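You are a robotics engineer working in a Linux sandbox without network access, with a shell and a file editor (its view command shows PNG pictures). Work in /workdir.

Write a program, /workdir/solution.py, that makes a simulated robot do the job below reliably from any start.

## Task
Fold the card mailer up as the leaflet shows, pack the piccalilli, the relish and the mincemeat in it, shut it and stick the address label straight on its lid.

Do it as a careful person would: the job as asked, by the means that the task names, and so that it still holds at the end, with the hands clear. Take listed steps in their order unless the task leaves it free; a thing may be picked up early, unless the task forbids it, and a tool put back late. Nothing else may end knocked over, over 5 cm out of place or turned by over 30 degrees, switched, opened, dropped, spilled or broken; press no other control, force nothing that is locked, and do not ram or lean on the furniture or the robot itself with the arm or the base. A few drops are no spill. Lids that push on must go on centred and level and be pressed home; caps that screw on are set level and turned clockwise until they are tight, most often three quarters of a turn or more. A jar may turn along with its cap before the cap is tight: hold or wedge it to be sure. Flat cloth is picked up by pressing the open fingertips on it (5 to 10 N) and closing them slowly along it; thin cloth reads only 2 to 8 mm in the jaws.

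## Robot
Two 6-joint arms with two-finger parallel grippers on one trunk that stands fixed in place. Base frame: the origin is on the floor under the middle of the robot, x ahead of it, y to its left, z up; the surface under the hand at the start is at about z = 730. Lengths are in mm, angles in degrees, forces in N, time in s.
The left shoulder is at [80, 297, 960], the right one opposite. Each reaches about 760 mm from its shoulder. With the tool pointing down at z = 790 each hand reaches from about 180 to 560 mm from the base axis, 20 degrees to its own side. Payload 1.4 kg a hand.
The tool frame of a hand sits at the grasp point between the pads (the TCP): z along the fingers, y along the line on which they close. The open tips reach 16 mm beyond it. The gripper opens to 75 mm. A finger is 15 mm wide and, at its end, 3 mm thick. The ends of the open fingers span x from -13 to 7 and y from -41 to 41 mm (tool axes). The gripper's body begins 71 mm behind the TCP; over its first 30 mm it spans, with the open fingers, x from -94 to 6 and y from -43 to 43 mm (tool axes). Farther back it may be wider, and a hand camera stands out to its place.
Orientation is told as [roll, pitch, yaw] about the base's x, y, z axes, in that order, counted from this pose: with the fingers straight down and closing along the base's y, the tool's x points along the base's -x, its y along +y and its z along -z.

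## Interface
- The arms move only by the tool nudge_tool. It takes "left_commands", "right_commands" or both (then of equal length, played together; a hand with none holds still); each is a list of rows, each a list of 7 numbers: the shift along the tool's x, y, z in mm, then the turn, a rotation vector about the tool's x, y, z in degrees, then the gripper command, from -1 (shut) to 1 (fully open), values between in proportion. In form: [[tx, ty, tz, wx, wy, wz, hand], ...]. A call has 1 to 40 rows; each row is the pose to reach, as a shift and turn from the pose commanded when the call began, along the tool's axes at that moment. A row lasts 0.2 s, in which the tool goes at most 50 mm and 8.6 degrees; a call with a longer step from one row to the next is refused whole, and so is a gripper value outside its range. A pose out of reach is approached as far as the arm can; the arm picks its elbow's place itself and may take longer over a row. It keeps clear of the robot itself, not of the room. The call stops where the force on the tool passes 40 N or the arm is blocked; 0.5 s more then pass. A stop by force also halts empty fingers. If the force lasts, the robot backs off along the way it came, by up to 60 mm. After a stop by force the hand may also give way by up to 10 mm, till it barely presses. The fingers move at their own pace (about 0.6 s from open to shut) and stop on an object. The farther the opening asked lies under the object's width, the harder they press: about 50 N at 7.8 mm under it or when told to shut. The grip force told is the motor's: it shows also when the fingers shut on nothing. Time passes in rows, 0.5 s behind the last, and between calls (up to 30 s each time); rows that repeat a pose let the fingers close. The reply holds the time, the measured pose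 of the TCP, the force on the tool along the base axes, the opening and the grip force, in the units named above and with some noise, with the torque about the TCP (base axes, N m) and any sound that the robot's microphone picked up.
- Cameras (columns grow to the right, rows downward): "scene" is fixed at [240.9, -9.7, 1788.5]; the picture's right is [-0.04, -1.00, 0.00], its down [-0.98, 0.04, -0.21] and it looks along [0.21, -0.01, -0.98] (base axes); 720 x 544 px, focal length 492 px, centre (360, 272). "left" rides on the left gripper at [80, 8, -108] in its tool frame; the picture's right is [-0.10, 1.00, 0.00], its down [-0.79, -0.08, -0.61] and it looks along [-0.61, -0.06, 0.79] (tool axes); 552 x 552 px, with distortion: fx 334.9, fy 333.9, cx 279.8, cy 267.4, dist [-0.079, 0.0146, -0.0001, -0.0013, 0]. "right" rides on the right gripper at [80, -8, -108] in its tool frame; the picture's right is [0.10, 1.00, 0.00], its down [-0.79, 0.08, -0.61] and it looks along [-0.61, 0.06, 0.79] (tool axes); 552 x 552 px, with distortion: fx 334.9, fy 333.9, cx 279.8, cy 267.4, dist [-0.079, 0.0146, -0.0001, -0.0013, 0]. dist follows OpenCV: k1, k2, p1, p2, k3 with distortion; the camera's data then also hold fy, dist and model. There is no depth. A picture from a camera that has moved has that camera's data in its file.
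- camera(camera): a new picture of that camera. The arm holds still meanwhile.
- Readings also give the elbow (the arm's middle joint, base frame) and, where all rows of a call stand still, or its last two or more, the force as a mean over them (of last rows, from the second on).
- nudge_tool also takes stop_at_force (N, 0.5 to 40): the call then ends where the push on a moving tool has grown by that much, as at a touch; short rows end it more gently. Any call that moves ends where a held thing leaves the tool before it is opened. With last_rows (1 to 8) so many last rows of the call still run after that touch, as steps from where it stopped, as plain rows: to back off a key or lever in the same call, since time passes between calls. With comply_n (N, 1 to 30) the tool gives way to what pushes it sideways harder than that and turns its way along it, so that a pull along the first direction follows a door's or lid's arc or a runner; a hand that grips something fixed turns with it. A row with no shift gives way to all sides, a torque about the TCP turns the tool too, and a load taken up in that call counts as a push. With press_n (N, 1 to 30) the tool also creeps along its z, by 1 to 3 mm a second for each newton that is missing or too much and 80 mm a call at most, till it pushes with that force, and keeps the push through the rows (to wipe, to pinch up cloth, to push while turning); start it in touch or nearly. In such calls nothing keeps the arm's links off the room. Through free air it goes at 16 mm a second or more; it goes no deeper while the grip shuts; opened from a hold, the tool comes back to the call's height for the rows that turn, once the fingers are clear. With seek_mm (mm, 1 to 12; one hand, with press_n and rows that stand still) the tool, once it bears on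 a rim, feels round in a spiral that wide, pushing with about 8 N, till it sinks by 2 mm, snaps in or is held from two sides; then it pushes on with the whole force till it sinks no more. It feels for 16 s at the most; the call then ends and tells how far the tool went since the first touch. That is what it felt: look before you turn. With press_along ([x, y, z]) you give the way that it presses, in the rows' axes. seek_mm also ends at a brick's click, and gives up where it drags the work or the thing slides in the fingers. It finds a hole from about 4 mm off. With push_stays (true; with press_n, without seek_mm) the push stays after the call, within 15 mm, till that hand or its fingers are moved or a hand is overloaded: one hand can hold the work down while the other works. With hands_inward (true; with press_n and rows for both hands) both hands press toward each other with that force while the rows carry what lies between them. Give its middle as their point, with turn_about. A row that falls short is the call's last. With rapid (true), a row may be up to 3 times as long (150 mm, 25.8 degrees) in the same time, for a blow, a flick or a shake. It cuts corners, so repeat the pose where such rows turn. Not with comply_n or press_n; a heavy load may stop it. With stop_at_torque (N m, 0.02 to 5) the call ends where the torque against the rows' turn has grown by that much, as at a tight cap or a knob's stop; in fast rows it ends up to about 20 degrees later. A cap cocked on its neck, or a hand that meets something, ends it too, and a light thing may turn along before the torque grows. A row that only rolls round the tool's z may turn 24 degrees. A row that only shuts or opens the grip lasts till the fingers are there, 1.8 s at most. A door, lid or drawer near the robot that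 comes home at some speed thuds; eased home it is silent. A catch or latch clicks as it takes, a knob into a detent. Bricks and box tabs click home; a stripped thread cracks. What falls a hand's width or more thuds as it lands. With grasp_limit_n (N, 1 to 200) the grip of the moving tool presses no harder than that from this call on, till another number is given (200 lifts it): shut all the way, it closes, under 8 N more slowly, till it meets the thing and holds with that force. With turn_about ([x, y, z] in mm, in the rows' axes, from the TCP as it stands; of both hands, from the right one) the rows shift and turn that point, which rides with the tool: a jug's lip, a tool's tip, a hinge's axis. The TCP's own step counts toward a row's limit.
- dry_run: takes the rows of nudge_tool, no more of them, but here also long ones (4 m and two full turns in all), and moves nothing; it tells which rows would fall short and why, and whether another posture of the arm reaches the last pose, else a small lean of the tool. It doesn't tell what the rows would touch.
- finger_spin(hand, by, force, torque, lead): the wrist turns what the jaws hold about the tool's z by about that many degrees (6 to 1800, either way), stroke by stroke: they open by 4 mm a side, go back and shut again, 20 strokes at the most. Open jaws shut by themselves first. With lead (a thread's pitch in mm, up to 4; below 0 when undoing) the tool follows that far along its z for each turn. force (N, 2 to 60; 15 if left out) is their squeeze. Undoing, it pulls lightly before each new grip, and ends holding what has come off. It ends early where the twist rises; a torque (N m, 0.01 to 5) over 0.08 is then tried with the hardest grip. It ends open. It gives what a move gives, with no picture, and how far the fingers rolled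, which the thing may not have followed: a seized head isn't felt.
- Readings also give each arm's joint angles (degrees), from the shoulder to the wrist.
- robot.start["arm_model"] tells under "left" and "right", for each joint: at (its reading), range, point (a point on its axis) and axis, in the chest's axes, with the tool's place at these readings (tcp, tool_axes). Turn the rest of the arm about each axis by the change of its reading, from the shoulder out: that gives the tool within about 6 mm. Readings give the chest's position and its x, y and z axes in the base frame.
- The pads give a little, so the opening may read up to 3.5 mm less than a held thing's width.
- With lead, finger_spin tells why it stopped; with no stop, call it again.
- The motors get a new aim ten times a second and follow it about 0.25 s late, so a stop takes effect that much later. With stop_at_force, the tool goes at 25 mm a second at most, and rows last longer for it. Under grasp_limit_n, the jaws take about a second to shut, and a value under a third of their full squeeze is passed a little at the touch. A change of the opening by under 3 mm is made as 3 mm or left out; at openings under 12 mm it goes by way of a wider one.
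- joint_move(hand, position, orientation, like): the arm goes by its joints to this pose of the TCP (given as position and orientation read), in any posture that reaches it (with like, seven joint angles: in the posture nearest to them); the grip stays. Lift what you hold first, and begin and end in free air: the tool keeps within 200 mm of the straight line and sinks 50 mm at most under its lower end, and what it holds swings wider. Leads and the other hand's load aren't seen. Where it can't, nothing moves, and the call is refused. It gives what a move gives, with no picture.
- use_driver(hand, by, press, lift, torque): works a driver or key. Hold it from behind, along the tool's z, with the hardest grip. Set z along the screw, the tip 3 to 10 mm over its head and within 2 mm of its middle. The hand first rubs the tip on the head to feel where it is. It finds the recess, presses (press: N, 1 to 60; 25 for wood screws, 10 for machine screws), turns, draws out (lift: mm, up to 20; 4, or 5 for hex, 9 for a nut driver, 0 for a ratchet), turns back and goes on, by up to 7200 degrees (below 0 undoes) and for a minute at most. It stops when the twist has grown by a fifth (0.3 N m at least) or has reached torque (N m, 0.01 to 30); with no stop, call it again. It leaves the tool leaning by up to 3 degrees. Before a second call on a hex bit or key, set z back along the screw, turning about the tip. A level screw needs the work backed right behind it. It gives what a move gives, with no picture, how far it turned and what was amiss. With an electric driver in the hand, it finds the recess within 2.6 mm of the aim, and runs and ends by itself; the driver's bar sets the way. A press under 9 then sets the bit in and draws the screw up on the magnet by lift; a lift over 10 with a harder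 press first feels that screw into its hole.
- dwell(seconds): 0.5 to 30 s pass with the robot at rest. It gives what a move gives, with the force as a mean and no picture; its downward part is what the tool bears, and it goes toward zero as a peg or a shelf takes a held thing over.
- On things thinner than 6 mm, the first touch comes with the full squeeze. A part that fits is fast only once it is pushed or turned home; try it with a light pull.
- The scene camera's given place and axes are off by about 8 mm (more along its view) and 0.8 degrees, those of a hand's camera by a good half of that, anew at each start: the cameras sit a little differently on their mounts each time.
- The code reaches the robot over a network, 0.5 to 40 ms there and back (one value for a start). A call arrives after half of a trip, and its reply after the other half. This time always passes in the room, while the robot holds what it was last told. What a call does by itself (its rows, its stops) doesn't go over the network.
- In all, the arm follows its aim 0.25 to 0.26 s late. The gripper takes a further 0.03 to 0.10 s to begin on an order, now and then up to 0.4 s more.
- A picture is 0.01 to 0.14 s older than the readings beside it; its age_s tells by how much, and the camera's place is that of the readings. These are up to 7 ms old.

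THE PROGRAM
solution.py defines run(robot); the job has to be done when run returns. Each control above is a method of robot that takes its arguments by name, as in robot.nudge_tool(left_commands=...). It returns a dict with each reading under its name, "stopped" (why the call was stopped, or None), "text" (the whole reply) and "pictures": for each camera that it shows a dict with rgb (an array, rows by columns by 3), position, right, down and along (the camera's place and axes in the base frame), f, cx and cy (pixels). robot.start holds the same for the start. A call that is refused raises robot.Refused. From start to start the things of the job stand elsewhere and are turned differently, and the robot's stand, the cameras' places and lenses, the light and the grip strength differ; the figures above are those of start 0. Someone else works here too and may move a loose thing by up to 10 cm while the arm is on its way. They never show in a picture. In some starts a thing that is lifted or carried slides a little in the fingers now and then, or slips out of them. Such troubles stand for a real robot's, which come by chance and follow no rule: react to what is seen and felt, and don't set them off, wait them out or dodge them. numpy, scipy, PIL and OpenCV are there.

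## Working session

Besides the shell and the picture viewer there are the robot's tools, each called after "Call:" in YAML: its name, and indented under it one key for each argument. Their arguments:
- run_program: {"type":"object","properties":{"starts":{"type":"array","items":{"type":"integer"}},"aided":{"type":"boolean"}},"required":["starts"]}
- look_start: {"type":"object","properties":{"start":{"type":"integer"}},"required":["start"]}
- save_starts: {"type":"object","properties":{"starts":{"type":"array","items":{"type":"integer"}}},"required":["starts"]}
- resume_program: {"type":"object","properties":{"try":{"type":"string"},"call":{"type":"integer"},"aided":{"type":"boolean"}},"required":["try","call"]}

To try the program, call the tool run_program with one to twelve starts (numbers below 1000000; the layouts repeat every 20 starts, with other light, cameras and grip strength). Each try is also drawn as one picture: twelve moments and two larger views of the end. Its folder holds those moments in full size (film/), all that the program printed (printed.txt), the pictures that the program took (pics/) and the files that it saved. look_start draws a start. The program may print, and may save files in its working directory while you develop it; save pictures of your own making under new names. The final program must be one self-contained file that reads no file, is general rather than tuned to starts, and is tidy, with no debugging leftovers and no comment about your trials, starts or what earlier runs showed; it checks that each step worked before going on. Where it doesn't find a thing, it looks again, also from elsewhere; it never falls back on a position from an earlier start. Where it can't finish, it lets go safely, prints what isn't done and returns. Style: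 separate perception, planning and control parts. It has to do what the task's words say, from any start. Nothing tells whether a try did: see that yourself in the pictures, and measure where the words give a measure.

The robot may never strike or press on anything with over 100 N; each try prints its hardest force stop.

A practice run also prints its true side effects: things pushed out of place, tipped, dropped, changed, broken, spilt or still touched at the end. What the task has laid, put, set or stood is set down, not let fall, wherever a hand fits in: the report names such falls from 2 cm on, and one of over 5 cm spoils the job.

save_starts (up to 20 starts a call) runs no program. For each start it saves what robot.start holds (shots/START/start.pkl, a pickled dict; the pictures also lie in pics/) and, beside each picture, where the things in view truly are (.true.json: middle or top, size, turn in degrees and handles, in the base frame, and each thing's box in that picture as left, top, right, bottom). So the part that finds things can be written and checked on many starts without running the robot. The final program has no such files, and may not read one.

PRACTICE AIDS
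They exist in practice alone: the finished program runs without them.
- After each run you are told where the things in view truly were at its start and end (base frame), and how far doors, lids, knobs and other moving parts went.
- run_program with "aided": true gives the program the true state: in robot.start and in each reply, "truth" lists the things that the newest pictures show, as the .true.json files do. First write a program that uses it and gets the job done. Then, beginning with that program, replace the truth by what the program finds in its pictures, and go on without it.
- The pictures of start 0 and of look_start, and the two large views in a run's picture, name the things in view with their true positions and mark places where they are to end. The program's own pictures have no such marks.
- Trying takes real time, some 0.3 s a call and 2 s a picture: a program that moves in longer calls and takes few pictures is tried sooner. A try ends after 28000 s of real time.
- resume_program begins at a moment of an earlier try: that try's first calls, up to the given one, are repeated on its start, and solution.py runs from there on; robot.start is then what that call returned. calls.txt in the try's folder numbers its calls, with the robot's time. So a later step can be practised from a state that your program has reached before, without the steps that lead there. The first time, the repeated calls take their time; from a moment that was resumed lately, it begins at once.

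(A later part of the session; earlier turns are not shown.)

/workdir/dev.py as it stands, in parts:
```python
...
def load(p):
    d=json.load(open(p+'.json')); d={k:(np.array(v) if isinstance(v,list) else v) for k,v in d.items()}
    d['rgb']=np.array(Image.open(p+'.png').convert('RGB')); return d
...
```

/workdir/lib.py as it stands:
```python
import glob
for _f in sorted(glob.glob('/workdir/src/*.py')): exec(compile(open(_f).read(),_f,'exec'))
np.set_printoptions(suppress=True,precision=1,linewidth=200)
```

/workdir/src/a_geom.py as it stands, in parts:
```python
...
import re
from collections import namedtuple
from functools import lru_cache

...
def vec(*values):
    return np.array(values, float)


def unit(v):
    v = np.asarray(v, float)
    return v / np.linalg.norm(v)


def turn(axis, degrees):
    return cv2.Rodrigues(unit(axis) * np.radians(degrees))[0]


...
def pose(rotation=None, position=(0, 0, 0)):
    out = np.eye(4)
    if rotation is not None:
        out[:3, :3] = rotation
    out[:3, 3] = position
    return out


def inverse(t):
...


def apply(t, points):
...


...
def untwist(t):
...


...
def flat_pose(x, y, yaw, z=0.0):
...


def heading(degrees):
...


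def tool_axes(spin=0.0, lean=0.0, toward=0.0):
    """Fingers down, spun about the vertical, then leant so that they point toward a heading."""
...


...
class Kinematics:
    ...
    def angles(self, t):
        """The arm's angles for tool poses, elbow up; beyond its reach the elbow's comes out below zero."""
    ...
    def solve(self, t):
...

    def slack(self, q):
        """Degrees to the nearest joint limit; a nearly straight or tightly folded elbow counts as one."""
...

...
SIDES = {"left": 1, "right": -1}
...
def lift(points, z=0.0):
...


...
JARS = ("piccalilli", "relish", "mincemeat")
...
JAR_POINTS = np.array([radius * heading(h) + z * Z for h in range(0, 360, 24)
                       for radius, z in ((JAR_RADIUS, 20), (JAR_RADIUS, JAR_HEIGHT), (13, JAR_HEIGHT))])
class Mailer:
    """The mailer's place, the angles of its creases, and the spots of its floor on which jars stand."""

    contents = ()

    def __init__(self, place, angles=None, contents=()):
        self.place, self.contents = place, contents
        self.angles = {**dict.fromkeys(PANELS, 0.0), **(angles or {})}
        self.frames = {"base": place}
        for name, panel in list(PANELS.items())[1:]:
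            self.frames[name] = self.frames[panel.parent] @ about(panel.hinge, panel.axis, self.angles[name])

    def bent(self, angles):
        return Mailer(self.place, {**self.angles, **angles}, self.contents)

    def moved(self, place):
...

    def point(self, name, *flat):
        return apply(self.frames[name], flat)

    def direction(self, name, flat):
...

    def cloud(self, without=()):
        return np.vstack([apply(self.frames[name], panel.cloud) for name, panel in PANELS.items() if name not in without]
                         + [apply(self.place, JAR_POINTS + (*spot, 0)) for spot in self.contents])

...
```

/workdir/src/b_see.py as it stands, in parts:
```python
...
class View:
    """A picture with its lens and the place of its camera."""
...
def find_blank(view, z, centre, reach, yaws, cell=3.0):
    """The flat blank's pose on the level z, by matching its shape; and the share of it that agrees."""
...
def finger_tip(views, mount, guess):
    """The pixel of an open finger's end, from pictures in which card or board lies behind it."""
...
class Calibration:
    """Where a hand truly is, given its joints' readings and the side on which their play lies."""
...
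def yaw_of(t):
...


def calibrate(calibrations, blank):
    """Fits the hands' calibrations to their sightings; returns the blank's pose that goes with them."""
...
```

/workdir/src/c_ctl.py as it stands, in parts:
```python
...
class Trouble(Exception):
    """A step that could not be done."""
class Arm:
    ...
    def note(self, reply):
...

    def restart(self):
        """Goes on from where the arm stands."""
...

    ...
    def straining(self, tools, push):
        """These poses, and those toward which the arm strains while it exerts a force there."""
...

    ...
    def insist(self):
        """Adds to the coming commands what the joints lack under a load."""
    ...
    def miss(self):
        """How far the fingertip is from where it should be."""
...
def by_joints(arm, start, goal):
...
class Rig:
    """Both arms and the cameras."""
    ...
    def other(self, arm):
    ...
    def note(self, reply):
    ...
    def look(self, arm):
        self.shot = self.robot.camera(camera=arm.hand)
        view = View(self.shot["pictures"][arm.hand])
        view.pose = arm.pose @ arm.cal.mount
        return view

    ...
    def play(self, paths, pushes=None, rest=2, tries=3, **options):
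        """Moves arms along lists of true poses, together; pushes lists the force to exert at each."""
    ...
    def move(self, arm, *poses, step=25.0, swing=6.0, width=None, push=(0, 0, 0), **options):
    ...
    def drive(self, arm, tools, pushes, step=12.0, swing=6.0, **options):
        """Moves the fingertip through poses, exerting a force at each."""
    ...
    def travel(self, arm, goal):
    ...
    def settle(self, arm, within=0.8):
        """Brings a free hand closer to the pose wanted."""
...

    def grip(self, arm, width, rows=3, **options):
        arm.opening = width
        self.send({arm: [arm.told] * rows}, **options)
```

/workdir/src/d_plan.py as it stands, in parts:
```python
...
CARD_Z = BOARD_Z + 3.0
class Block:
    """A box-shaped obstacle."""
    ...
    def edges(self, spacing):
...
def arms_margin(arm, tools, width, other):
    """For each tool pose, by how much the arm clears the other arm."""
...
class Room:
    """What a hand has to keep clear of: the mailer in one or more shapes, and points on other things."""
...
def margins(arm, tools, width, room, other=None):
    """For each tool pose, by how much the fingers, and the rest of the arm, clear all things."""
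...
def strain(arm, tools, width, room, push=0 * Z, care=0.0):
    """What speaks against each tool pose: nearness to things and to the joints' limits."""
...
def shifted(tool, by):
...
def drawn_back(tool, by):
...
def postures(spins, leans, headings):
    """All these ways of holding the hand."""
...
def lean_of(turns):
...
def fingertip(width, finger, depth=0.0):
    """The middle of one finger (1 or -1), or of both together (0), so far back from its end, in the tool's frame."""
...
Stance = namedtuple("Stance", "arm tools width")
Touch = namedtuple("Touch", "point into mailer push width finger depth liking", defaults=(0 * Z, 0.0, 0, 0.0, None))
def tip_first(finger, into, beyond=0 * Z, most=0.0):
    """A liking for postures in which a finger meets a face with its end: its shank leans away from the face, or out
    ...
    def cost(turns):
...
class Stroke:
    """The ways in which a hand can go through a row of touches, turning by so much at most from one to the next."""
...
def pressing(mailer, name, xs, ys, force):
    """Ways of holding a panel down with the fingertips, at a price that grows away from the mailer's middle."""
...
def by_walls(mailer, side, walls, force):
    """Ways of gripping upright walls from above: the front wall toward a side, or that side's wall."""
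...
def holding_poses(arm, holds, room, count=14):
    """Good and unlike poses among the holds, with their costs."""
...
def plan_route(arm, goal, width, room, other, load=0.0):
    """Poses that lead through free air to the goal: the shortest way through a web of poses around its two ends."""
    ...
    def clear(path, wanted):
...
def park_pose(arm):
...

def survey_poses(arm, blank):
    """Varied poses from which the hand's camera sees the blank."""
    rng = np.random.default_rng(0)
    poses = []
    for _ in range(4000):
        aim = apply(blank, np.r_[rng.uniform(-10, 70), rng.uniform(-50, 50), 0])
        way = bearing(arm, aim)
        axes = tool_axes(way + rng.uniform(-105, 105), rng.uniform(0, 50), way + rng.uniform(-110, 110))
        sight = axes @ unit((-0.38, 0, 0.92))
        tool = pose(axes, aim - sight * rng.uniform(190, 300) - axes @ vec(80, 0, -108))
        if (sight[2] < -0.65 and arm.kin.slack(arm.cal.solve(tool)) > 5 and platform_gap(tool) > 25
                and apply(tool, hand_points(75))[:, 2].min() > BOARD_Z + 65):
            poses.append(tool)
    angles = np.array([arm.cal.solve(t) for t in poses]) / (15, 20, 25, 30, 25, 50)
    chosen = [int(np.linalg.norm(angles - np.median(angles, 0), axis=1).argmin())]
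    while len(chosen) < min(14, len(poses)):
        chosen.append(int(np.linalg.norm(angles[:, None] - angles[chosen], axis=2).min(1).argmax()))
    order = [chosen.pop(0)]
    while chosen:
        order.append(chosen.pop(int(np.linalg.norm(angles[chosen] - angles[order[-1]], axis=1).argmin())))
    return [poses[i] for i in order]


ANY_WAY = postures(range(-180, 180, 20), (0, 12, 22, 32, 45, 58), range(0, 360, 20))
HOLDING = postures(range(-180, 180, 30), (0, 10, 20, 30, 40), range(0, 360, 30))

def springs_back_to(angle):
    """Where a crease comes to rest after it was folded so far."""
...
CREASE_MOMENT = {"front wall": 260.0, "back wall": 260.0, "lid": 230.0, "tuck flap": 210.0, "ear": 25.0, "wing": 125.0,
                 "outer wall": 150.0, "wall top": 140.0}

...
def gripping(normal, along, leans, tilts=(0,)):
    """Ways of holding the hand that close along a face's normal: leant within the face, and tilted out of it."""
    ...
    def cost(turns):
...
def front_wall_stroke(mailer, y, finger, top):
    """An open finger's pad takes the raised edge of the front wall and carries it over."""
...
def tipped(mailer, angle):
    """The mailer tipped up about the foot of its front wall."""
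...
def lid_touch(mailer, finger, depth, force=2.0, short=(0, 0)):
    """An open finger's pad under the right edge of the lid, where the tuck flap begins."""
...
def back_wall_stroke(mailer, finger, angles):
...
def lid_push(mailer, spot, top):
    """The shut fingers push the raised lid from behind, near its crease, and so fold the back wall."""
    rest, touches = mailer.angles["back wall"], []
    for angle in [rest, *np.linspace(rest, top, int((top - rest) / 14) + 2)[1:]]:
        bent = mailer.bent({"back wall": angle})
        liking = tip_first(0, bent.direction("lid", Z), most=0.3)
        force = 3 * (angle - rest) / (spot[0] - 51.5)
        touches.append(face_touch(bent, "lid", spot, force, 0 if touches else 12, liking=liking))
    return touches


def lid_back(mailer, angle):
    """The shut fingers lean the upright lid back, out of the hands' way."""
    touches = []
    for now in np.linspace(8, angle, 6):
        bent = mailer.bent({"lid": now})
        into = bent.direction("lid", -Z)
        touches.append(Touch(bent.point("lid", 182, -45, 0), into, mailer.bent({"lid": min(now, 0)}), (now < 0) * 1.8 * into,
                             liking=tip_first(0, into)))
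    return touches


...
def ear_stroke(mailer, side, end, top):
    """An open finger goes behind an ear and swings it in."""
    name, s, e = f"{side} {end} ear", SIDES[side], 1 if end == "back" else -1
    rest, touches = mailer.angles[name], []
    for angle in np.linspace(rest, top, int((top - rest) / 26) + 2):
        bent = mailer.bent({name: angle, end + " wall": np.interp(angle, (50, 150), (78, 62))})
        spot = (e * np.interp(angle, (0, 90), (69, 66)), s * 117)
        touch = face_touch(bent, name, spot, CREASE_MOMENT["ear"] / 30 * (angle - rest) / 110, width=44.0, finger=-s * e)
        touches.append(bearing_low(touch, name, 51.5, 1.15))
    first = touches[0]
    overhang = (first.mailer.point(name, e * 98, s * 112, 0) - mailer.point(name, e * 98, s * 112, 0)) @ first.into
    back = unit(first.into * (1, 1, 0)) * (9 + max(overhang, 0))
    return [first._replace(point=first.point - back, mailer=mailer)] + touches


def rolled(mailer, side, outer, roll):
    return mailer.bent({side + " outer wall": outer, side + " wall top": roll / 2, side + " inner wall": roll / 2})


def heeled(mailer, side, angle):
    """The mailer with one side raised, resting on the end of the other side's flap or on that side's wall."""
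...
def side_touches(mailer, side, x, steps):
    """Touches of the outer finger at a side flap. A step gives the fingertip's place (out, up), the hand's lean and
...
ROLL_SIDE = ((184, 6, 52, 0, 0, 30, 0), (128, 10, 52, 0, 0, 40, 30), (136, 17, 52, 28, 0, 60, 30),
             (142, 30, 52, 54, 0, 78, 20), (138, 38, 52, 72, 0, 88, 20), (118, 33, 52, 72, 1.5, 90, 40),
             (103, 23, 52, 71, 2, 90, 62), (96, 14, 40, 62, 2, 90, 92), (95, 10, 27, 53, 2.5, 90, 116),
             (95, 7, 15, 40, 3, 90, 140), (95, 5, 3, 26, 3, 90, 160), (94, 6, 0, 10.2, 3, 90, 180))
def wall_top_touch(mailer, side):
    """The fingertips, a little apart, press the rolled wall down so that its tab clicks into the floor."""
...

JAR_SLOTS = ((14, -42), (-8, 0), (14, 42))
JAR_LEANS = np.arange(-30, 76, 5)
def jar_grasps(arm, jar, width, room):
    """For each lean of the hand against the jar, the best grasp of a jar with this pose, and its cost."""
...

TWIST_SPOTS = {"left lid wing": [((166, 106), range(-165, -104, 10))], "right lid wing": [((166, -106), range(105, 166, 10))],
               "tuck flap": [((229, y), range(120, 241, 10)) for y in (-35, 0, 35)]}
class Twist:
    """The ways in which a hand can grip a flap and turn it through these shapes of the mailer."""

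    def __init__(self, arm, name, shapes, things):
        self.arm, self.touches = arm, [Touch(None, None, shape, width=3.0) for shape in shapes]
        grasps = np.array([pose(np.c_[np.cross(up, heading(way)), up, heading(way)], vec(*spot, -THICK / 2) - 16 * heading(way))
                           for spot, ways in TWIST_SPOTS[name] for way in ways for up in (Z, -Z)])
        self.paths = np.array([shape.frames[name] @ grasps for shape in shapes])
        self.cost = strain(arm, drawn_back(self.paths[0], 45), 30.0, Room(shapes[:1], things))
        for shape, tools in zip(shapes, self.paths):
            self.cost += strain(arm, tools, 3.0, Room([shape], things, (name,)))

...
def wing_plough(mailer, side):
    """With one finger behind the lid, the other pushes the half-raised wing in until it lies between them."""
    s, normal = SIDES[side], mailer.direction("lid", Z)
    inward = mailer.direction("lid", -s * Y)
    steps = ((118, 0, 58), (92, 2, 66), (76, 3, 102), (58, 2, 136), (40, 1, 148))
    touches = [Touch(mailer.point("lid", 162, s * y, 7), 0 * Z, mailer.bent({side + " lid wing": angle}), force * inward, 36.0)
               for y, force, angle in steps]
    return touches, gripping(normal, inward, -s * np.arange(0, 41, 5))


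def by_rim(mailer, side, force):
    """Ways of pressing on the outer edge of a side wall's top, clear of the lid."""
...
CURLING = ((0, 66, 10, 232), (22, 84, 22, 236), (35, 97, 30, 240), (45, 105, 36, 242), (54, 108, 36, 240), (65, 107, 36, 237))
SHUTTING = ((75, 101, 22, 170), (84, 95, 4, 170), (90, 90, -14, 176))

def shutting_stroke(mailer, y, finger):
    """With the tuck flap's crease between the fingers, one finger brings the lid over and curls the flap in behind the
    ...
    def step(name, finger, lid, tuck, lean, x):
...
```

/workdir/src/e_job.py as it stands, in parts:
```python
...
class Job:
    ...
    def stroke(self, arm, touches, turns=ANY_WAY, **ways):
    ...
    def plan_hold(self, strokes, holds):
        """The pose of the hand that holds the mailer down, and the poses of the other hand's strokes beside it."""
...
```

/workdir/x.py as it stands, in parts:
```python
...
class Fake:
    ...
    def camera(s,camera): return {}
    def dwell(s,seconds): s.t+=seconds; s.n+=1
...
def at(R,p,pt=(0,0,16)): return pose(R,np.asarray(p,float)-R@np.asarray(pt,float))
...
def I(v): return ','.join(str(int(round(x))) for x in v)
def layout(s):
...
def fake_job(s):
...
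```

View /workdir/v/s.png

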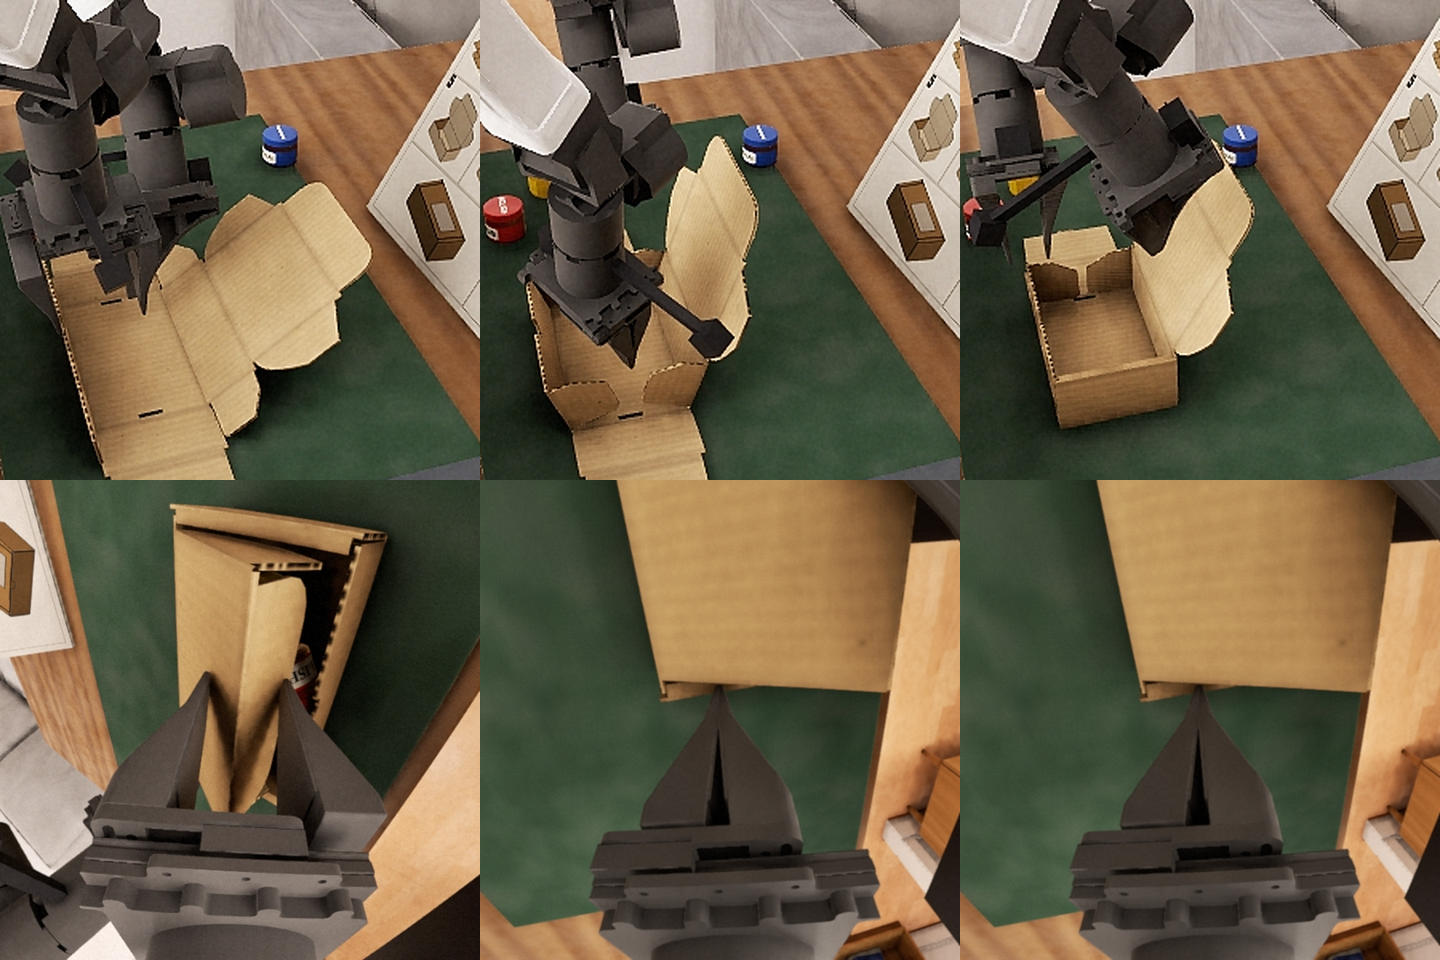

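```bash
cd /workdir && cat > t.py <<'E'
from x import *
job=fake_job(2); L,R=job.left,job.right
SIGHT=unit((-0.33,0,0.94))
def vp(arm,aim,d,h,slope,roll):
    axes=tool_axes(h,71-slope,h)@turn(SIGHT,roll)
    return pose(axes,aim-axes@(d*SIGHT+vec(80,0,-108)))
m=Mailer(flat_pose(355,-25,0,CARD_Z),{'back wall':90,'front wall':90}); room=Room([m],job.things())
aim=m.point('base',30,0,45)
for d in (330,380):
  for slope in (40,50,60):
    print(d,slope,end=': ')
    for h in (20,35,50,65,80):
        best=max((L.kin.slack(L.cal.solve(vp(L,aim,d,-h,slope,r))),r) for r in (-45,-30,-15,0,15,30,45))
        t=vp(L,aim,d,-h,slope,0)
        print(f'h{h} s{L.kin.slack(L.cal.solve(t)):.0f} best{best[0]:.0f}@{best[1]} m{margins(L,t[None],75.,room).min():.0f}',end=' | ')
    print()
# tuck twist
box=lambda x,y:rolled(rolled(Mailer(flat_pose(x,y,0,CARD_Z),{'back wall':90,'front wall':90,'lid':-28,'left lid wing':90,'right lid wing':90,**{f'{s} {e} ear':90 for s in SIDES for e in('front','back')}}),'left',90,180),'right',90,180)
for x in (335,350,365,375):
  for t0 in (0,20,35):
    m=box(x,50); shapes=[m.bent({'lid':-28-14*s,'tuck flap':t0+(108-t0)*s}) for s in np.linspace(0,1,6)]
    print('tuck',x,t0,Twist(R,'tuck flap',shapes,job.things()).cost.min().round(),end='; ')
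  print()
for x,y in ((335,50),(335,100),(365,60),(365,100),(395,60),(425,50)):
    print('label',x,y,[(h,round(float(R.kin.slack(R.cal.solve(t))),0),round(float(margins(R,t[None],8.,Room([Mailer(flat_pose(900,0,0))],job.things()))[1,0]))) for h in (20,30,45,60) for t in [flat_pose(x,y,0,CARD_Z)@at(tool_axes(h-90,64,h),(-19,-20,53))]])
E
python t.py
```

```text
330 40: h20 s47 best47@0 m107 | h35 s41 best44@30 m91 | h50 s40 best41@-15 m73 | h65 s45 best46@-15 m57 | h80 s41 best45@15 m47 | 
330 50: h20 s32 best44@-30 m85 | h35 s35 best47@-45 m70 | h50 s36 best46@45 m55 | h65 s33 best44@30 m41 | h80 s28 best43@30 m33 | 
330 60: h20 s14 best35@-45 m63 | h35 s16 best30@-45 m52 | h50 s16 best27@45 m40 | h65 s14 best34@45 m32 | h80 s11 best37@45 m30 | 
380 40: h20 s38 best41@-15 m109 | h35 s41 best42@15 m115 | h50 s40 best41@-15 m117 | h65 s40 best40@0 m103 | h80 s31 best39@15 m93 | 
380 50: h20 s23 best42@-45 m127 | h35 s27 best39@-45 m114 | h50 s28 best36@45 m100 | h65 s25 best41@45 m89 | h80 s19 best39@45 m82 | 
380 60: h20 s5 best26@-45 m108 | h35 s8 best21@-45 m97 | h50 s8 best19@45 m88 | h65 s6 best25@45 m82 | h80 s2 best28@45 m78 | 
tuck 335 0 13.0; tuck 335 20 0.0; tuck 335 35 0.0; 
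tuck 350 0 13.0; tuck 350 20 0.0; tuck 350 35 0.0; 
tuck 365 0 21.0; tuck 365 20 0.0; tuck 365 35 0.0; 
tuck 375 0 inf; tuck 375 20 0.0; tuck 375 35 0.0; 
label 335 50 [(20, 6.0, -22), (30, 5.0, -20), (45, 5.0, -18), (60, 10.0, -4)]
label 335 100 [(20, 2.0, -22), (30, 12.0, -20), (45, 14.0, -18), (60, 17.0, -4)]
label 365 60 [(20, 9.0, -8), (30, 11.0, -8), (45, 12.0, 7), (60, 17.0, 26)]
label 365 100 [(20, 6.0, -5), (30, 15.0, -5), (45, 18.0, 11), (60, 23.0, 26)]
label 395 60 [(20, 12.0, 2), (30, 15.0, 8), (45, 17.0, 30), (60, 23.0, 45)]
label 425 50 [(20, 15.0, 19), (30, 19.0, 28), (45, 21.0, 45), (60, 28.0, 45)]
```

```bash
cd /workdir && cat > t.py <<'E'
from x import *
job=fake_job(2); L,R=job.left,job.right; job.jars={}
Job.note=lambda self,what,arm,cost,tools: costs.append(cost) if what=='hold' else 0
box=lambda x,y:rolled(rolled(Mailer(flat_pose(x,y,0,CARD_Z),{'back wall':90,'front wall':90,'lid':-28,**{f'{s} {e} ear':90 for s in SIDES for e in('front','back')}}),'left',90,180),'right',90,180)
def tr(f):
    costs.clear()
    try: f(); return f'{costs[0]:.0f}'
    except Trouble as e: return '-'
costs=[]
for x in map(int,sys.argv[1:]):
  for y in (-60,-30,0,30,60):
    m=box(x,y); out=[]; n='left lid wing'; job.home=flat_pose(x,-30,0,CARD_Z)
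    for t0 in (0,20):
        tw=Twist(L,n,[m.bent({n:a}) for a in np.linspace(t0,114,6)],job.things())
        out.append(f'tw{t0} {tw.cost.min():.0f}/'+tr(lambda:job.plan_hold([tw],by_rim(m,'right',14))))
    out.append('pl '+tr(lambda:job.plan_hold([job.stroke(L,*wing_plough(m,'left'),upright=0,turning=6)],by_rim(m,'right',14))))
    m=m.bent({'left lid wing':90,'right lid wing':90})
    out.append('tuck '+tr(lambda:job.plan_hold([Twist(R,'tuck flap',[m.bent({'lid':-28-14*s,'tuck flap':20+88*s}) for s in np.linspace(0,1,6)],job.things())],by_rim(m,'left',14))))
    m=m.bent({'tuck flap':55,'lid':-30})
    out.append('shut '+tr(lambda:job.plan_hold([job.stroke(R,*shutting_stroke(m,-20,1),turning=22)],by_rim(m,'left',16))))
    out+=[f'h{h}:%.0f,%.0f'%(R.kin.slack(R.cal.solve(t)),margins(R,t[None],8.,Room([Mailer(flat_pose(900,0,0))],job.things()))[1,0]) for h in (45,55,65) for t in [flat_pose(x,y,0,CARD_Z)@at(tool_axes(h-90,64,h),(-19,-20,53))]]
    print(x,y,*out,flush=True)
E
(python t.py 345 375 > /tmp/a.txt &  python t.py 360 390 > /tmp/b.txt; wait; cat /tmp/a.txt /tmp/b.txt)
```

```text
345 -60 tw0 0/13 tw20 0/10 pl 0 tuck 18 shut 39 h45:-7,-11 h55:-2,0 h65:4,13
345 -30 tw0 1/16 tw20 0/9 pl 0 tuck 13 shut 32 h45:-4,-11 h55:0,0 h65:6,13
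345 0 tw0 9/29 tw20 0/13 pl 1 tuck 10 shut 26 h45:-1,-10 h55:3,0 h65:8,13
345 30 tw0 inf/- tw20 0/13 pl 2 tuck 7 shut 21 h45:4,-8 h55:7,0 h65:11,13
345 60 tw0 inf/- tw20 0/13 pl - tuck 5 shut 18 h45:8,-8 h55:11,0 h65:15,13
375 -60 tw0 0/13 tw20 0/13 pl 0 tuck 10 shut 32 h45:-1,6 h55:4,30 h65:11,43
375 -30 tw0 7/21 tw20 0/10 pl 1 tuck 9 shut 29 h45:2,7 h55:6,30 h65:13,43
375 0 tw0 inf/- tw20 0/11 pl 5 tuck 8 shut 24 h45:5,9 h55:9,30 h65:15,43
375 30 tw0 inf/- tw20 0/14 pl - tuck 8 shut 20 h45:9,12 h55:12,30 h65:18,43
375 60 tw0 inf/- tw20 0/14 pl - tuck 4 shut 18 h45:13,15 h55:16,30 h65:21,43
360 -60 tw0 0/13 tw20 0/13 pl 0 tuck 13 shut 35 h45:-4,-4 h55:1,15 h65:8,28
360 -30 tw0 3/18 tw20 0/9 pl 1 tuck 10 shut 30 h45:-1,-3 h55:3,15 h65:9,28
360 0 tw0 inf/- tw20 0/12 pl 5 tuck 8 shut 26 h45:2,-2 h55:6,15 h65:11,28
360 30 tw0 inf/- tw20 0/13 pl - tuck 7 shut 21 h45:6,1 h55:9,15 h65:14,28
360 60 tw0 inf/- tw20 0/14 pl - tuck 4 shut 19 h45:11,4 h55:14,15 h65:18,28
390 -60 tw0 2/15 tw20 0/13 pl 0 tuck 10 shut 30 h45:2,17 h55:8,45 h65:15,45
390 -30 tw0 8/22 tw20 0/12 pl 2 tuck 8 shut 28 h45:5,18 h55:10,44 h65:16,45
390 0 tw0 inf/- tw20 0/11 pl 5 tuck 8 shut 25 h45:8,21 h55:12,45 h65:18,45
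390 30 tw0 inf/- tw20 0/14 pl - tuck 7 shut 21 h45:12,23 h55:15,45 h65:21,45
390 60 tw0 inf/- tw20 0/14 pl - tuck 4 shut 20 h45:16,26 h55:19,45 h65:24,45
```

```bash
cd /workdir && cat runs/076_start2/solution.py; cat runs/076_start2/log.txt | cut -c1-150; cat runs/077_start2/log.txt | cut -c1-150; python - <<'E'
import sys; sys.path.insert(0,'/workdir')
from x import *
for s in range(20):
    st=pickle.load(open(f'/workdir/shots/{s}/start.pkl','rb')); p=st['pictures']['scene']; print(s,I(p['position']),round(p['f']),end=' | ')
print(); L=layout(0); print([ (k,v) for k,v in L.items() if k in('address label','parcel project board','relish','M','lid')])
E
```

```text
import sys; sys.path.insert(0,'/workdir')
from x import *
def run(robot):
    job=self=restore(robot,'075_start2/at'); rig=job.rig
    arm=job.right; T=arm.wanted; L=job.left
    def lab(s,*arms):
        if robot:
            for a in arms: rig.look(a)
            r=rig.robot.camera(camera='scene'); t=rig.robot.seen['address label']; log(s,I(arm.miss),I(felt(arm)),arm.width,t['centre'],t['yaw'],t['tilt'],t['foot_top_z'])
    T=at(tool_axes(45-90,90-26,45),vec(461-19,-365,814+4)); rig.drive(arm,[T],[0*Z],4,3); rig.settle(arm); lab('at',arm)
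    rig.grip(arm,0); lab('grip',arm)
    rig.move(arm,shifted(T,vec(-5,0,45)),step=5); lab('up')
    # push the box
    P=job.mailer.place; L.tip=fingertip(0,0)
    A=P@at(tool_axes(0,12,0),(-68,0,22)); job.go(L,shifted(A,50*Z),70); rig.move(L,A,step=10); rig.settle(L)
    rig.move(L,shifted(A,100*X),step=6); rig.move(L,shifted(A,85*X),shifted(A,vec(80,0,70))); job.observe()
    if not robot: job.mailer=job.mailer.moved(shifted(P,90*X))
    P=job.mailer.place
    V=P@at(tool_axes(-70,25,-70),(-10,70,130)); job.go(L,V,70); save(job,'got')
    G=shifted(T,apply(P,(0,-20,53))-vec(461,-365,814)); log(arm.kin.slack(arm.cal.solve(G)))
    job.go(arm,shifted(G,45*Z),0,40); rig.settle(arm); lab('over',L)
    for z in (12,4,-2,-6):
        rig.move(arm,shifted(G,z*Z),step=5); lab(z,L)
    save(job,'down')
    rig.grip(arm,10); lab('open',L)
    rig.move(arm,drawn_back(arm.wanted,35),step=4); lab('back',L)
    save(job,'laid')
if __name__=='__main__': run(None)
at 0,-1,0 0,0,1 26.3 [461.0, -365.0, 818.0] -90.0 0 [814.0, 821.0]
grip -1,-1,3 0,1,-1 0.4 [462.0, -364.0, 824.0] -89.0 19 [811.0, 837.0]
up 1,1,-3 0,0,0 0.4 [458.0, -366.0, 855.0] -89.0 23 [834.0, 877.0]
   call 453 nudge_tool left hand out of reach, approached as far as the arm can: row 1 (row 1: the arm would meet the robot's body; short by 8.0 mm an
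observe -1.1 bw=91 liw=85 lwt=94 lid=92 rlw=93 row=90 rwt=92
SAVED got 076_start2 458
5.533793109635866
over 0,-2,-1 1,1,-1 0.4 [335.0, 27.0, 835.0] -90.0 28 [810.0, 860.0]
   call 466 nudge_tool right hand out of reach, approached as far as the arm can: row 6 (row 6: the arm would meet the robot's body; short by 5.0 mm a
12 0,0,0 0,-1,0 0.4 [338.0, 30.0, 812.0] -90.0 29 [787.0, 837.0]
   call 469 nudge_tool right hand out of reach, approached as far as the arm can: row 1 (row 1: the arm would meet the robot's body; short by 7.0 mm a
4 0,0,0 0,-1,0 0.4 [338.0, 30.0, 813.0] -90.0 29 [788.0, 837.0]
   call 472 nudge_tool right hand out of reach, approached as far as the arm can: row 1 (row 1: the arm would meet the robot's body; short by 6.0 mm a
-2 0,0,0 0,-1,0 0.4 [338.0, 30.0, 813.0] -90.0 29 [788.0, 837.0]
   call 475 nudge_tool right hand out of reach, approached as far as the arm can: row 1 (row 1: the arm would meet the robot's body; short by 6.0 mm a
-6 0,0,0 0,-1,0 0.4 [338.0, 30.0, 813.0] -90.0 29 [788.0, 837.0]
SAVED down 076_start2 477
open 0,0,0 0,-1,0 10.3 [337.0, 29.0, 808.0] -90.0 30 [782.0, 834.0]
19.918034543526062
over 0,1,1 -1,-2,1 0.4 [424.0, 25.0, 834.0] -93.0 28 [810.0, 858.0] [335.0, 50.0, 740.0]
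28 1,2,4 -1,-2,1 0.4 [426.0, 26.0, 819.0] -93.0 28 [795.0, 843.0] [335.0, 50.0, 740.0]
20 2,3,4 -1,-2,1 0.4 [428.0, 27.0, 815.0] -93.0 26 [794.0, 836.0] [335.0, 50.0, 740.0]
12 2,3,5 -1,-2,1 0.4 [428.0, 28.0, 811.0] -93.0 21 [794.0, 828.0] [335.0, 50.0, 740.0]
5 2,3,5 -1,-2,1 0.4 [428.0, 28.0, 807.0] -93.0 19 [794.0, 821.0] [335.0, 50.0, 740.0]
SAVED down 077_start2 472
open 2,2,5 -1,-1,1 8.6 [427.0, 28.0, 805.0] -94.0 16 [794.0, 816.0] [335.0, 50.0, 740.0]
press 2,2,5 -1,-1,0 8.6 [427.0, 28.0, 805.0] -94.0 15 [793.0, 816.0] [335.0, 50.0, 740.0]
 t=1053 l 15,5,55 m -3,0,0 F 0,0,-8 w0 bw=91 fw=89 liw=85 llw=92 low=90 lwt=94 lid=92 rwt=92 tf=88
SAVED press 077_start2 477
back -1,-2,-4 0,0,0 8.6 [426.0, 27.0, 800.0] -95.0 12 [793.0, 807.0] [335.0, 50.0, 740.0]
back -2,-2,-4 0,0,0 8.6 [426.0, 27.0, 800.0] -95.0 12 [793.0, 806.0] [335.0, 50.0, 740.0]
off -2,-2,-4 0,0,0 8.6 [426.0, 27.0, 794.0] -96.0 1 [792.0, 795.0] [424.0, 44.0, 740.0]
SAVED laid 077_start2 485
0 241,-10,1788 492 | 1 241,-850,1431 606 | 2 238,-790,1386 663 | 3 -116,-1185,1932 747 | 4 198,-1103,1568 747 | 5 63,-653,1457 674 | 6 288,653,1623 582 | 7 -177,936,1577 747 | 8 103,-783,1363 687 | 9 162,695,1486 573 | 10 165,-737,1526 587 | 11 262,-715,1417 584 | 12 409,646,1419 549 | 13 100,-1060,1612 747 | 14 105,-714,1480 600 | 15 293,-542,1639 574 | 16 384,791,1407 575 | 17 104,250,2134 700 | 18 -5,-751,1360 612 | 19 -25,-750,1405 629 | 
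[('M', {'name': 'card mailer', 'centre': [388.0, 18.0, 740.0], 'size': [181.0, 103.0, 3.0], 'yaw': -90.0, 'tilt': 0, 'foot_top_z': [739.0, 742.0], 'box': [-7, 135, 172, 238]}), ('relish', {'name': 'relish', 'centre': [478.0, 359.0, 758.0], 'size': [42.0, 42.0, 38.0], 'yaw': -90.0, 'tilt': 0, 'foot_top_z': [739.0, 777.0], 'box': [357, 207, 398, 246]}), ('address label', {'name': 'address label', 'centre': [506.0, -316.0, 814.0], 'size': [85.0, 62.0, 0.0], 'yaw': -90.0, 'tilt': 0, 'foot_top_z': [814.0, 815.0]}), ('parcel project board', {'name': 'parcel project board', 'centre': [455.0, 19.0, 734.0], 'size': [860.0, 395.0, 9.0], 'yaw': -90.0, 'tilt': 0, 'foot_top_z': [730.0, 739.0], 'box': [-19, -7, 488, 349]})]
```

```bash
cd /workdir && df -h . | tail -1 && cp -r src /tmp/src_old && python - <<'E'
import re
p='src/a_geom.py'; s=open(p).read()
s=s.replace('''    contents = ()

    def __init__(self, place, angles=None, contents=()):
        self.place, self.contents = place, contents
''','''    def __init__(self, place, angles=None, contents=None):
        self.place, self.contents = place, contents or {}
''')
s=s.replace("for spot in self.contents])","for spot in self.contents.values()])")
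s=s.replace('''    def point(self, name, *flat):''','''    def filled(self, contents):
        return Mailer(self.place, self.angles, contents)

    def point(self, name, *flat):''')
open(p,'w').write(s)

p='src/c_ctl.py'; s=open(p).read()
s=s.replace('''    def grip(self, arm''','''    def creep(self, arm, tools):
        """Goes through poses that lie in a line, making up at each what the hand lacked at the one before."""
        for tool in tools:
            self.move(arm, tool, step=10, rest=1)
            if abs(arm.miss[2]) > 9:
                return False
            arm.insist()
        return True

    def grip(self, arm''')
s=s.replace('''        self.shot = self.robot.camera(camera=arm.hand)
        view = View(self.shot["pictures"][arm.hand])
''','''        view = View(self.robot.camera(camera=arm.hand)["pictures"][arm.hand])
''')
open(p,'w').write(s)

p='src/d_plan.py'; s=open(p).read()
s=re.sub(r'def springs_back_to.*?\n\n\n','',s,flags=re.S)
s=s.replace('''def survey_poses(''','''def viewpoint(aim, distance, toward, slope):
    """The tool pose from which the hand's camera looks along a heading, and so steeply down, at a point."""
    axes = tool_axes(toward, 71 - slope, toward)
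    return pose(axes, aim - axes @ (distance * unit((-0.33, 0, 0.94)) + vec(80, 0, -108)))


def watch_pose(arm, mailer):
    aim = (60, 0, 10) if mailer.angles["back wall"] < 25 else (0, 0, 25) if mailer.angles["lid"] > 80 else (30, 0, 55)
    return viewpoint(apply(mailer.place, aim), 360, -68 * arm.side, 46)


def view_from_above(arm, aim, distance, room):
    tools = np.array([viewpoint(aim, distance, toward, slope) for toward in range(-90, 91, 15) for slope in (45, 55, 65)])
    return tools[(strain(arm, tools, 75.0, room, care=20) + 0.2 * lean_of(tools[:, :3, :3]) + 5 * tools[:, 0, 0]).argmin()]


def work_place(board, mailer):
    """Where the blank should lie for the next fold: as near to what suits the arms as the board allows."""
    (x, y, _), half = board.frame[:3, 3], board.half[0]
    front = 130 if mailer.angles["front wall"] < 60 else 58
    back = 229 if mailer.angles["back wall"] < 25 else 164
    return flat_pose(np.clip(355, x - half + front, x + half - back), np.clip(y, -45, 5), 0, CARD_Z)


def packing_place(board, y=0.0):
    return flat_pose(max(370, board.frame[0, 3] - board.half[0] + 58), y, 0, CARD_Z)


LABELLING_PLACE = flat_pose(405, 55, 0, CARD_Z)


def astray(place, wanted, by=16.0):
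    return np.linalg.norm(place[:2, 3] - wanted[:2, 3]) > by or abs(yaw_of(place) - yaw_of(wanted)) > by / 3


def in_the_way(points, places):
    """Whether jars at these points hinder the folding of a blank that lies at one of these places."""
    x, y, _ = np.moveaxis([apply(inverse(place), points) for place in places], -1, 0)
    return np.any((x < 280) & (np.abs(y) < np.where(x < 120, 243, 185)), 0)


def free_spot(arm, jar, board, places, things):
    """A place on the board near a jar, handy for the arm and out of the way."""
    (a, b, top) = board.half
    spots = apply(board.frame, lift(np.mgrid[40 - a:a - 40:10, 40 - b:b - 40:10].reshape(2, -1).T, top))
    spots = spots[~in_the_way(spots, [shifted(place, side * 15 * Y - 0 * X) for place in places for side in (-1, 1)])]
    gaps = np.linalg.norm(spots[:, None, :2] - things[::3, :2], axis=2).min(1)
    x, y, _ = apply(inverse(places[-1]), spots).T
    reach = np.linalg.norm(spots[:, :2] - arm.kin.base[:2], axis=1)
    cost = (np.linalg.norm(spots - jar[:3, 3], axis=1) + 20 * np.maximum(65 - gaps, 0) + 150 * ((x < 135) & (np.abs(y) < 320))
            + 5 * np.maximum(np.abs(reach - 370) - 90, 0))
    return pose(None, spots[cost.argmin()])


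def survey_poses(''').replace(" - 0 * X","")
s=s.replace('''HOLDING = postures(''','''LEVEL_TIPS = np.array([turn(Z, spin) @ tool_axes(0, lean) for spin in range(0, 360, 15) for lean in (-10, 0, 10, 20)])
HOLDING = postures(''')
s=s.replace("JAR_SLOTS = ((14, -42), (-8, 0), (14, 42))","JAR_SLOTS = dict(zip(JARS, ((17, 0), (-3, -46), (-3, 46))))")
s=s.replace('''TWIST_SPOTS =''','''def clear_of_flaps(spot):
    """Whether a jar that stands here leaves room for the lid's wings and its tuck flap."""
    return spot[0] > -12 and abs(spot[1]) < 54


TWIST_SPOTS =''')
s=s.replace('''    def __init__(self, arm, name, shapes, things):
        self.arm, self.touches''','''    def __init__(self, arm, name, mailer, shapes, things):
        self.arm, self.touches''').replace("30.0, Room(shapes[:1], things))","48.0, Room([mailer], things))")
s=s.replace('''    for now in np.linspace(8, angle, 6):
        bent = mailer.bent({"lid": now})
        into = bent.direction("lid", -Z)
        touches.append(Touch(bent.point("lid", 182, -45, 0), into, mailer.bent({"lid": min(now, 0)}), (now < 0) * 1.8 * into,
                             liking=tip_first(0, into)))''','''    for now in np.linspace(rest + 8, angle, 6):
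        bent = mailer.bent({"lid": now})
        into = bent.direction("lid", -Z)
        touches.append(Touch(bent.point("lid", 182, -45, 0), into, mailer.bent({"lid": min(now, rest)}),
                             (now < rest) * 1.8 * into, liking=tip_first(0, into)))''').replace('''out of the hands' way."""
    touches = []''','''out of the hands' way."""
    rest, touches = mailer.angles["lid"], []''')
s=s.replace("-s * np.arange(0, 41, 5))","-s * np.arange(0, 51, 5))")
s=s.replace("SHUTTING = ((75, 101, 22, 170), (84, 95, 4, 170), (90, 90, -14, 176))","SHUTTING = ((72, 103, 28, 170), (78, 99, 17, 170), (84, 95, 4, 170), (90, 90, -14, 176))")
s+='''

LABEL_HEADING = 45
LABEL_GRASP = pose(tool_axes(LABEL_HEADING - 90, 64, LABEL_HEADING), (-19, 0, 0)) @ pose(None, -fingertip(0, 0))
LABEL_SPOT = vec(0, -20, 53)
'''
open(p,'w').write(s)
E
cat > src/e_job.py <<'E'


# ======================================================================
# The job
# ======================================================================

class Bench:
    """What is known of the things on the table, and the looks and moves that all steps share."""

    def __init__(self, robot):
        self.rig = Rig(robot)
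        self.left, self.right = self.rig.left, self.rig.right
        self.mailer = self.board = self.feeder = self.label = None
        self.jars, self.idle = {}, {self.left, self.right}

    # ------------------------------------------------------------------ looking

    def park(self, *arms):
        self.rig.play({arm: by_joints(arm, arm.wanted, park_pose(arm)) for arm in arms})

    def survey(self):
        rig = self.rig
        self.park(self.left, self.right)
        scene = View(rig.robot.camera(camera="scene")["pictures"]["scene"])
        blank, _ = find_blank(scene, CARD_Z, (360, -60), 240, np.arange(-10, 10.1, 2))
        for arm in (self.left, self.right):
            views = []
            for tool in survey_poses(arm, blank):
                rig.travel(arm, tool)
                views.append(rig.look(arm))
                arm.cal.add(views[-1], arm.q, arm.lead, blank)
            ends = [finger_tip(views, arm.cal.given_mount, end) for end in Calibration.FINGER_ENDS]
            if all(e is not None for e in ends):
                arm.cal.ends = (views[0], np.array(ends))
            self.park(arm)
        self.mailer = Mailer(calibrate([self.left.cal, self.right.cal], blank))
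        for arm in (self.left, self.right):
            arm.wanted = arm.pose

    def look_down(self, arm, aim, distance):
        self.go(arm, view_from_above(arm, aim, distance, self.room()), 75)
        self.idle.add(arm)
        return self.rig.look(arm)

    def explore(self):
        """Looks over both ends of the board."""
        views = [self.look_down(arm, self.mailer.point("base", x, 320 * arm.side, 0), 400)
                 for arm in (self.right, self.left) for x in (0, 190)]
        self.see_things(views)

    def observe(self, expected=None, still=()):
        """Looks at the mailer with both hands; those that are not to keep still go where they see it well."""
        before, self.mailer = self.mailer, self.mailer.bent(expected or {})
        goals = {arm: watch_pose(arm, self.mailer) for arm in (self.left, self.right) if arm not in still}
        for arm in sorted(goals, key=lambda arm: -self.elbow_room(arm, goals[arm])):
            if np.linalg.norm(untwist(inverse(arm.wanted) @ goals[arm])) > 25:
                self.go(arm, goals[arm], 75)
            self.idle.add(arm)
        self.see_mailer([self.rig.look(arm) for arm in (self.left, self.right)], before)

    # ------------------------------------------------------------------ moving and holding

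    def things(self):
        """Points on the loose jars, the label's feeder and the leaflet behind the board."""
        points = [apply(jar, JAR_POINTS) for jar in self.jars.values()] + [np.zeros((0, 3))]
        if self.board is not None:
            back = self.board.half[0]
            points.append(Block(self.board.frame, (back + 26, back + 66), (-230, 230), (0, 255)).edges(20))
        if self.feeder is not None:
            points.append(self.feeder.edges(12))
        return np.vstack(points)

    def room(self):
        return Room([self.mailer], self.things())

    def stance(self, arm):
        return Stance(arm, arm.straining(arm.wanted, arm.push), arm.opening)

    def elbow_room(self, arm, *tools):
        return arms_margin(arm, np.array(tools), 75.0, self.stance(self.rig.other(arm))).min()

    def make_room(self, arm, *tools):
        """Stows the other arm if it stands idle in the way."""
        if self.rig.other(arm) in self.idle and self.elbow_room(arm, *tools) < 12:
            self.stow(self.rig.other(arm))

    def go(self, arm, goal, width, load=0.0):
        """Moves a hand through free air; a load is the radius of what it holds."""
        self.idle.discard(arm)
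        self.make_room(arm, goal)
        path = plan_route(arm, goal, width, self.room(), self.stance(self.rig.other(arm)), load)
        arm.opening, arm.trim = arm.opening if load else width, np.zeros(6)
        self.rig.play({arm: path}, rest=1)

    def stow(self, arm):
        self.go(arm, park_pose(arm), arm.opening)
        self.idle.add(arm)

    def stroke(self, arm, touches, turns=ANY_WAY, **ways):
        return Stroke(arm, touches, turns, self.things(), **ways)

    def plan_hold(self, strokes, holds):
        """The pose of the hand that holds the mailer down, and the poses of the other hand's strokes beside it."""
        holder = self.rig.other(strokes[0].arm)
        holder.tip = fingertip(0, 0)
        room = Room([touch.mailer for stroke in strokes for touch in stroke.touches], self.things())
        best = (np.inf, None, None)
        for hold, cost in holding_poses(holder, holds, room):
            if cost < best[0]:
                stance = Stance(holder, holder.straining(hold, -holds.force * Z), holds.width)
                paths, costs = zip(*(stroke.best(stance) for stroke in strokes))
                best = min(best, (cost + sum(costs), hold, paths), key=lambda plan: plan[0])
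        if best[1] is None:
            raise Trouble("there is no room for both hands at the mailer")
        trace_plan(holder, best[0], [best[1]], *best[2])
        return best[1:]

    def hold(self, arm, tool, force, width=0.0):
        arm.tip = fingertip(0, 0)
        self.go(arm, shifted(tool, 22 * Z), width)
        self.rig.drive(arm, [shifted(tool, 4 * Z), tool, tool], [0 * Z, -Z, -force * Z])
        trace(self, arm, "hold")

    def let_go(self, arm, away=25 * Z):
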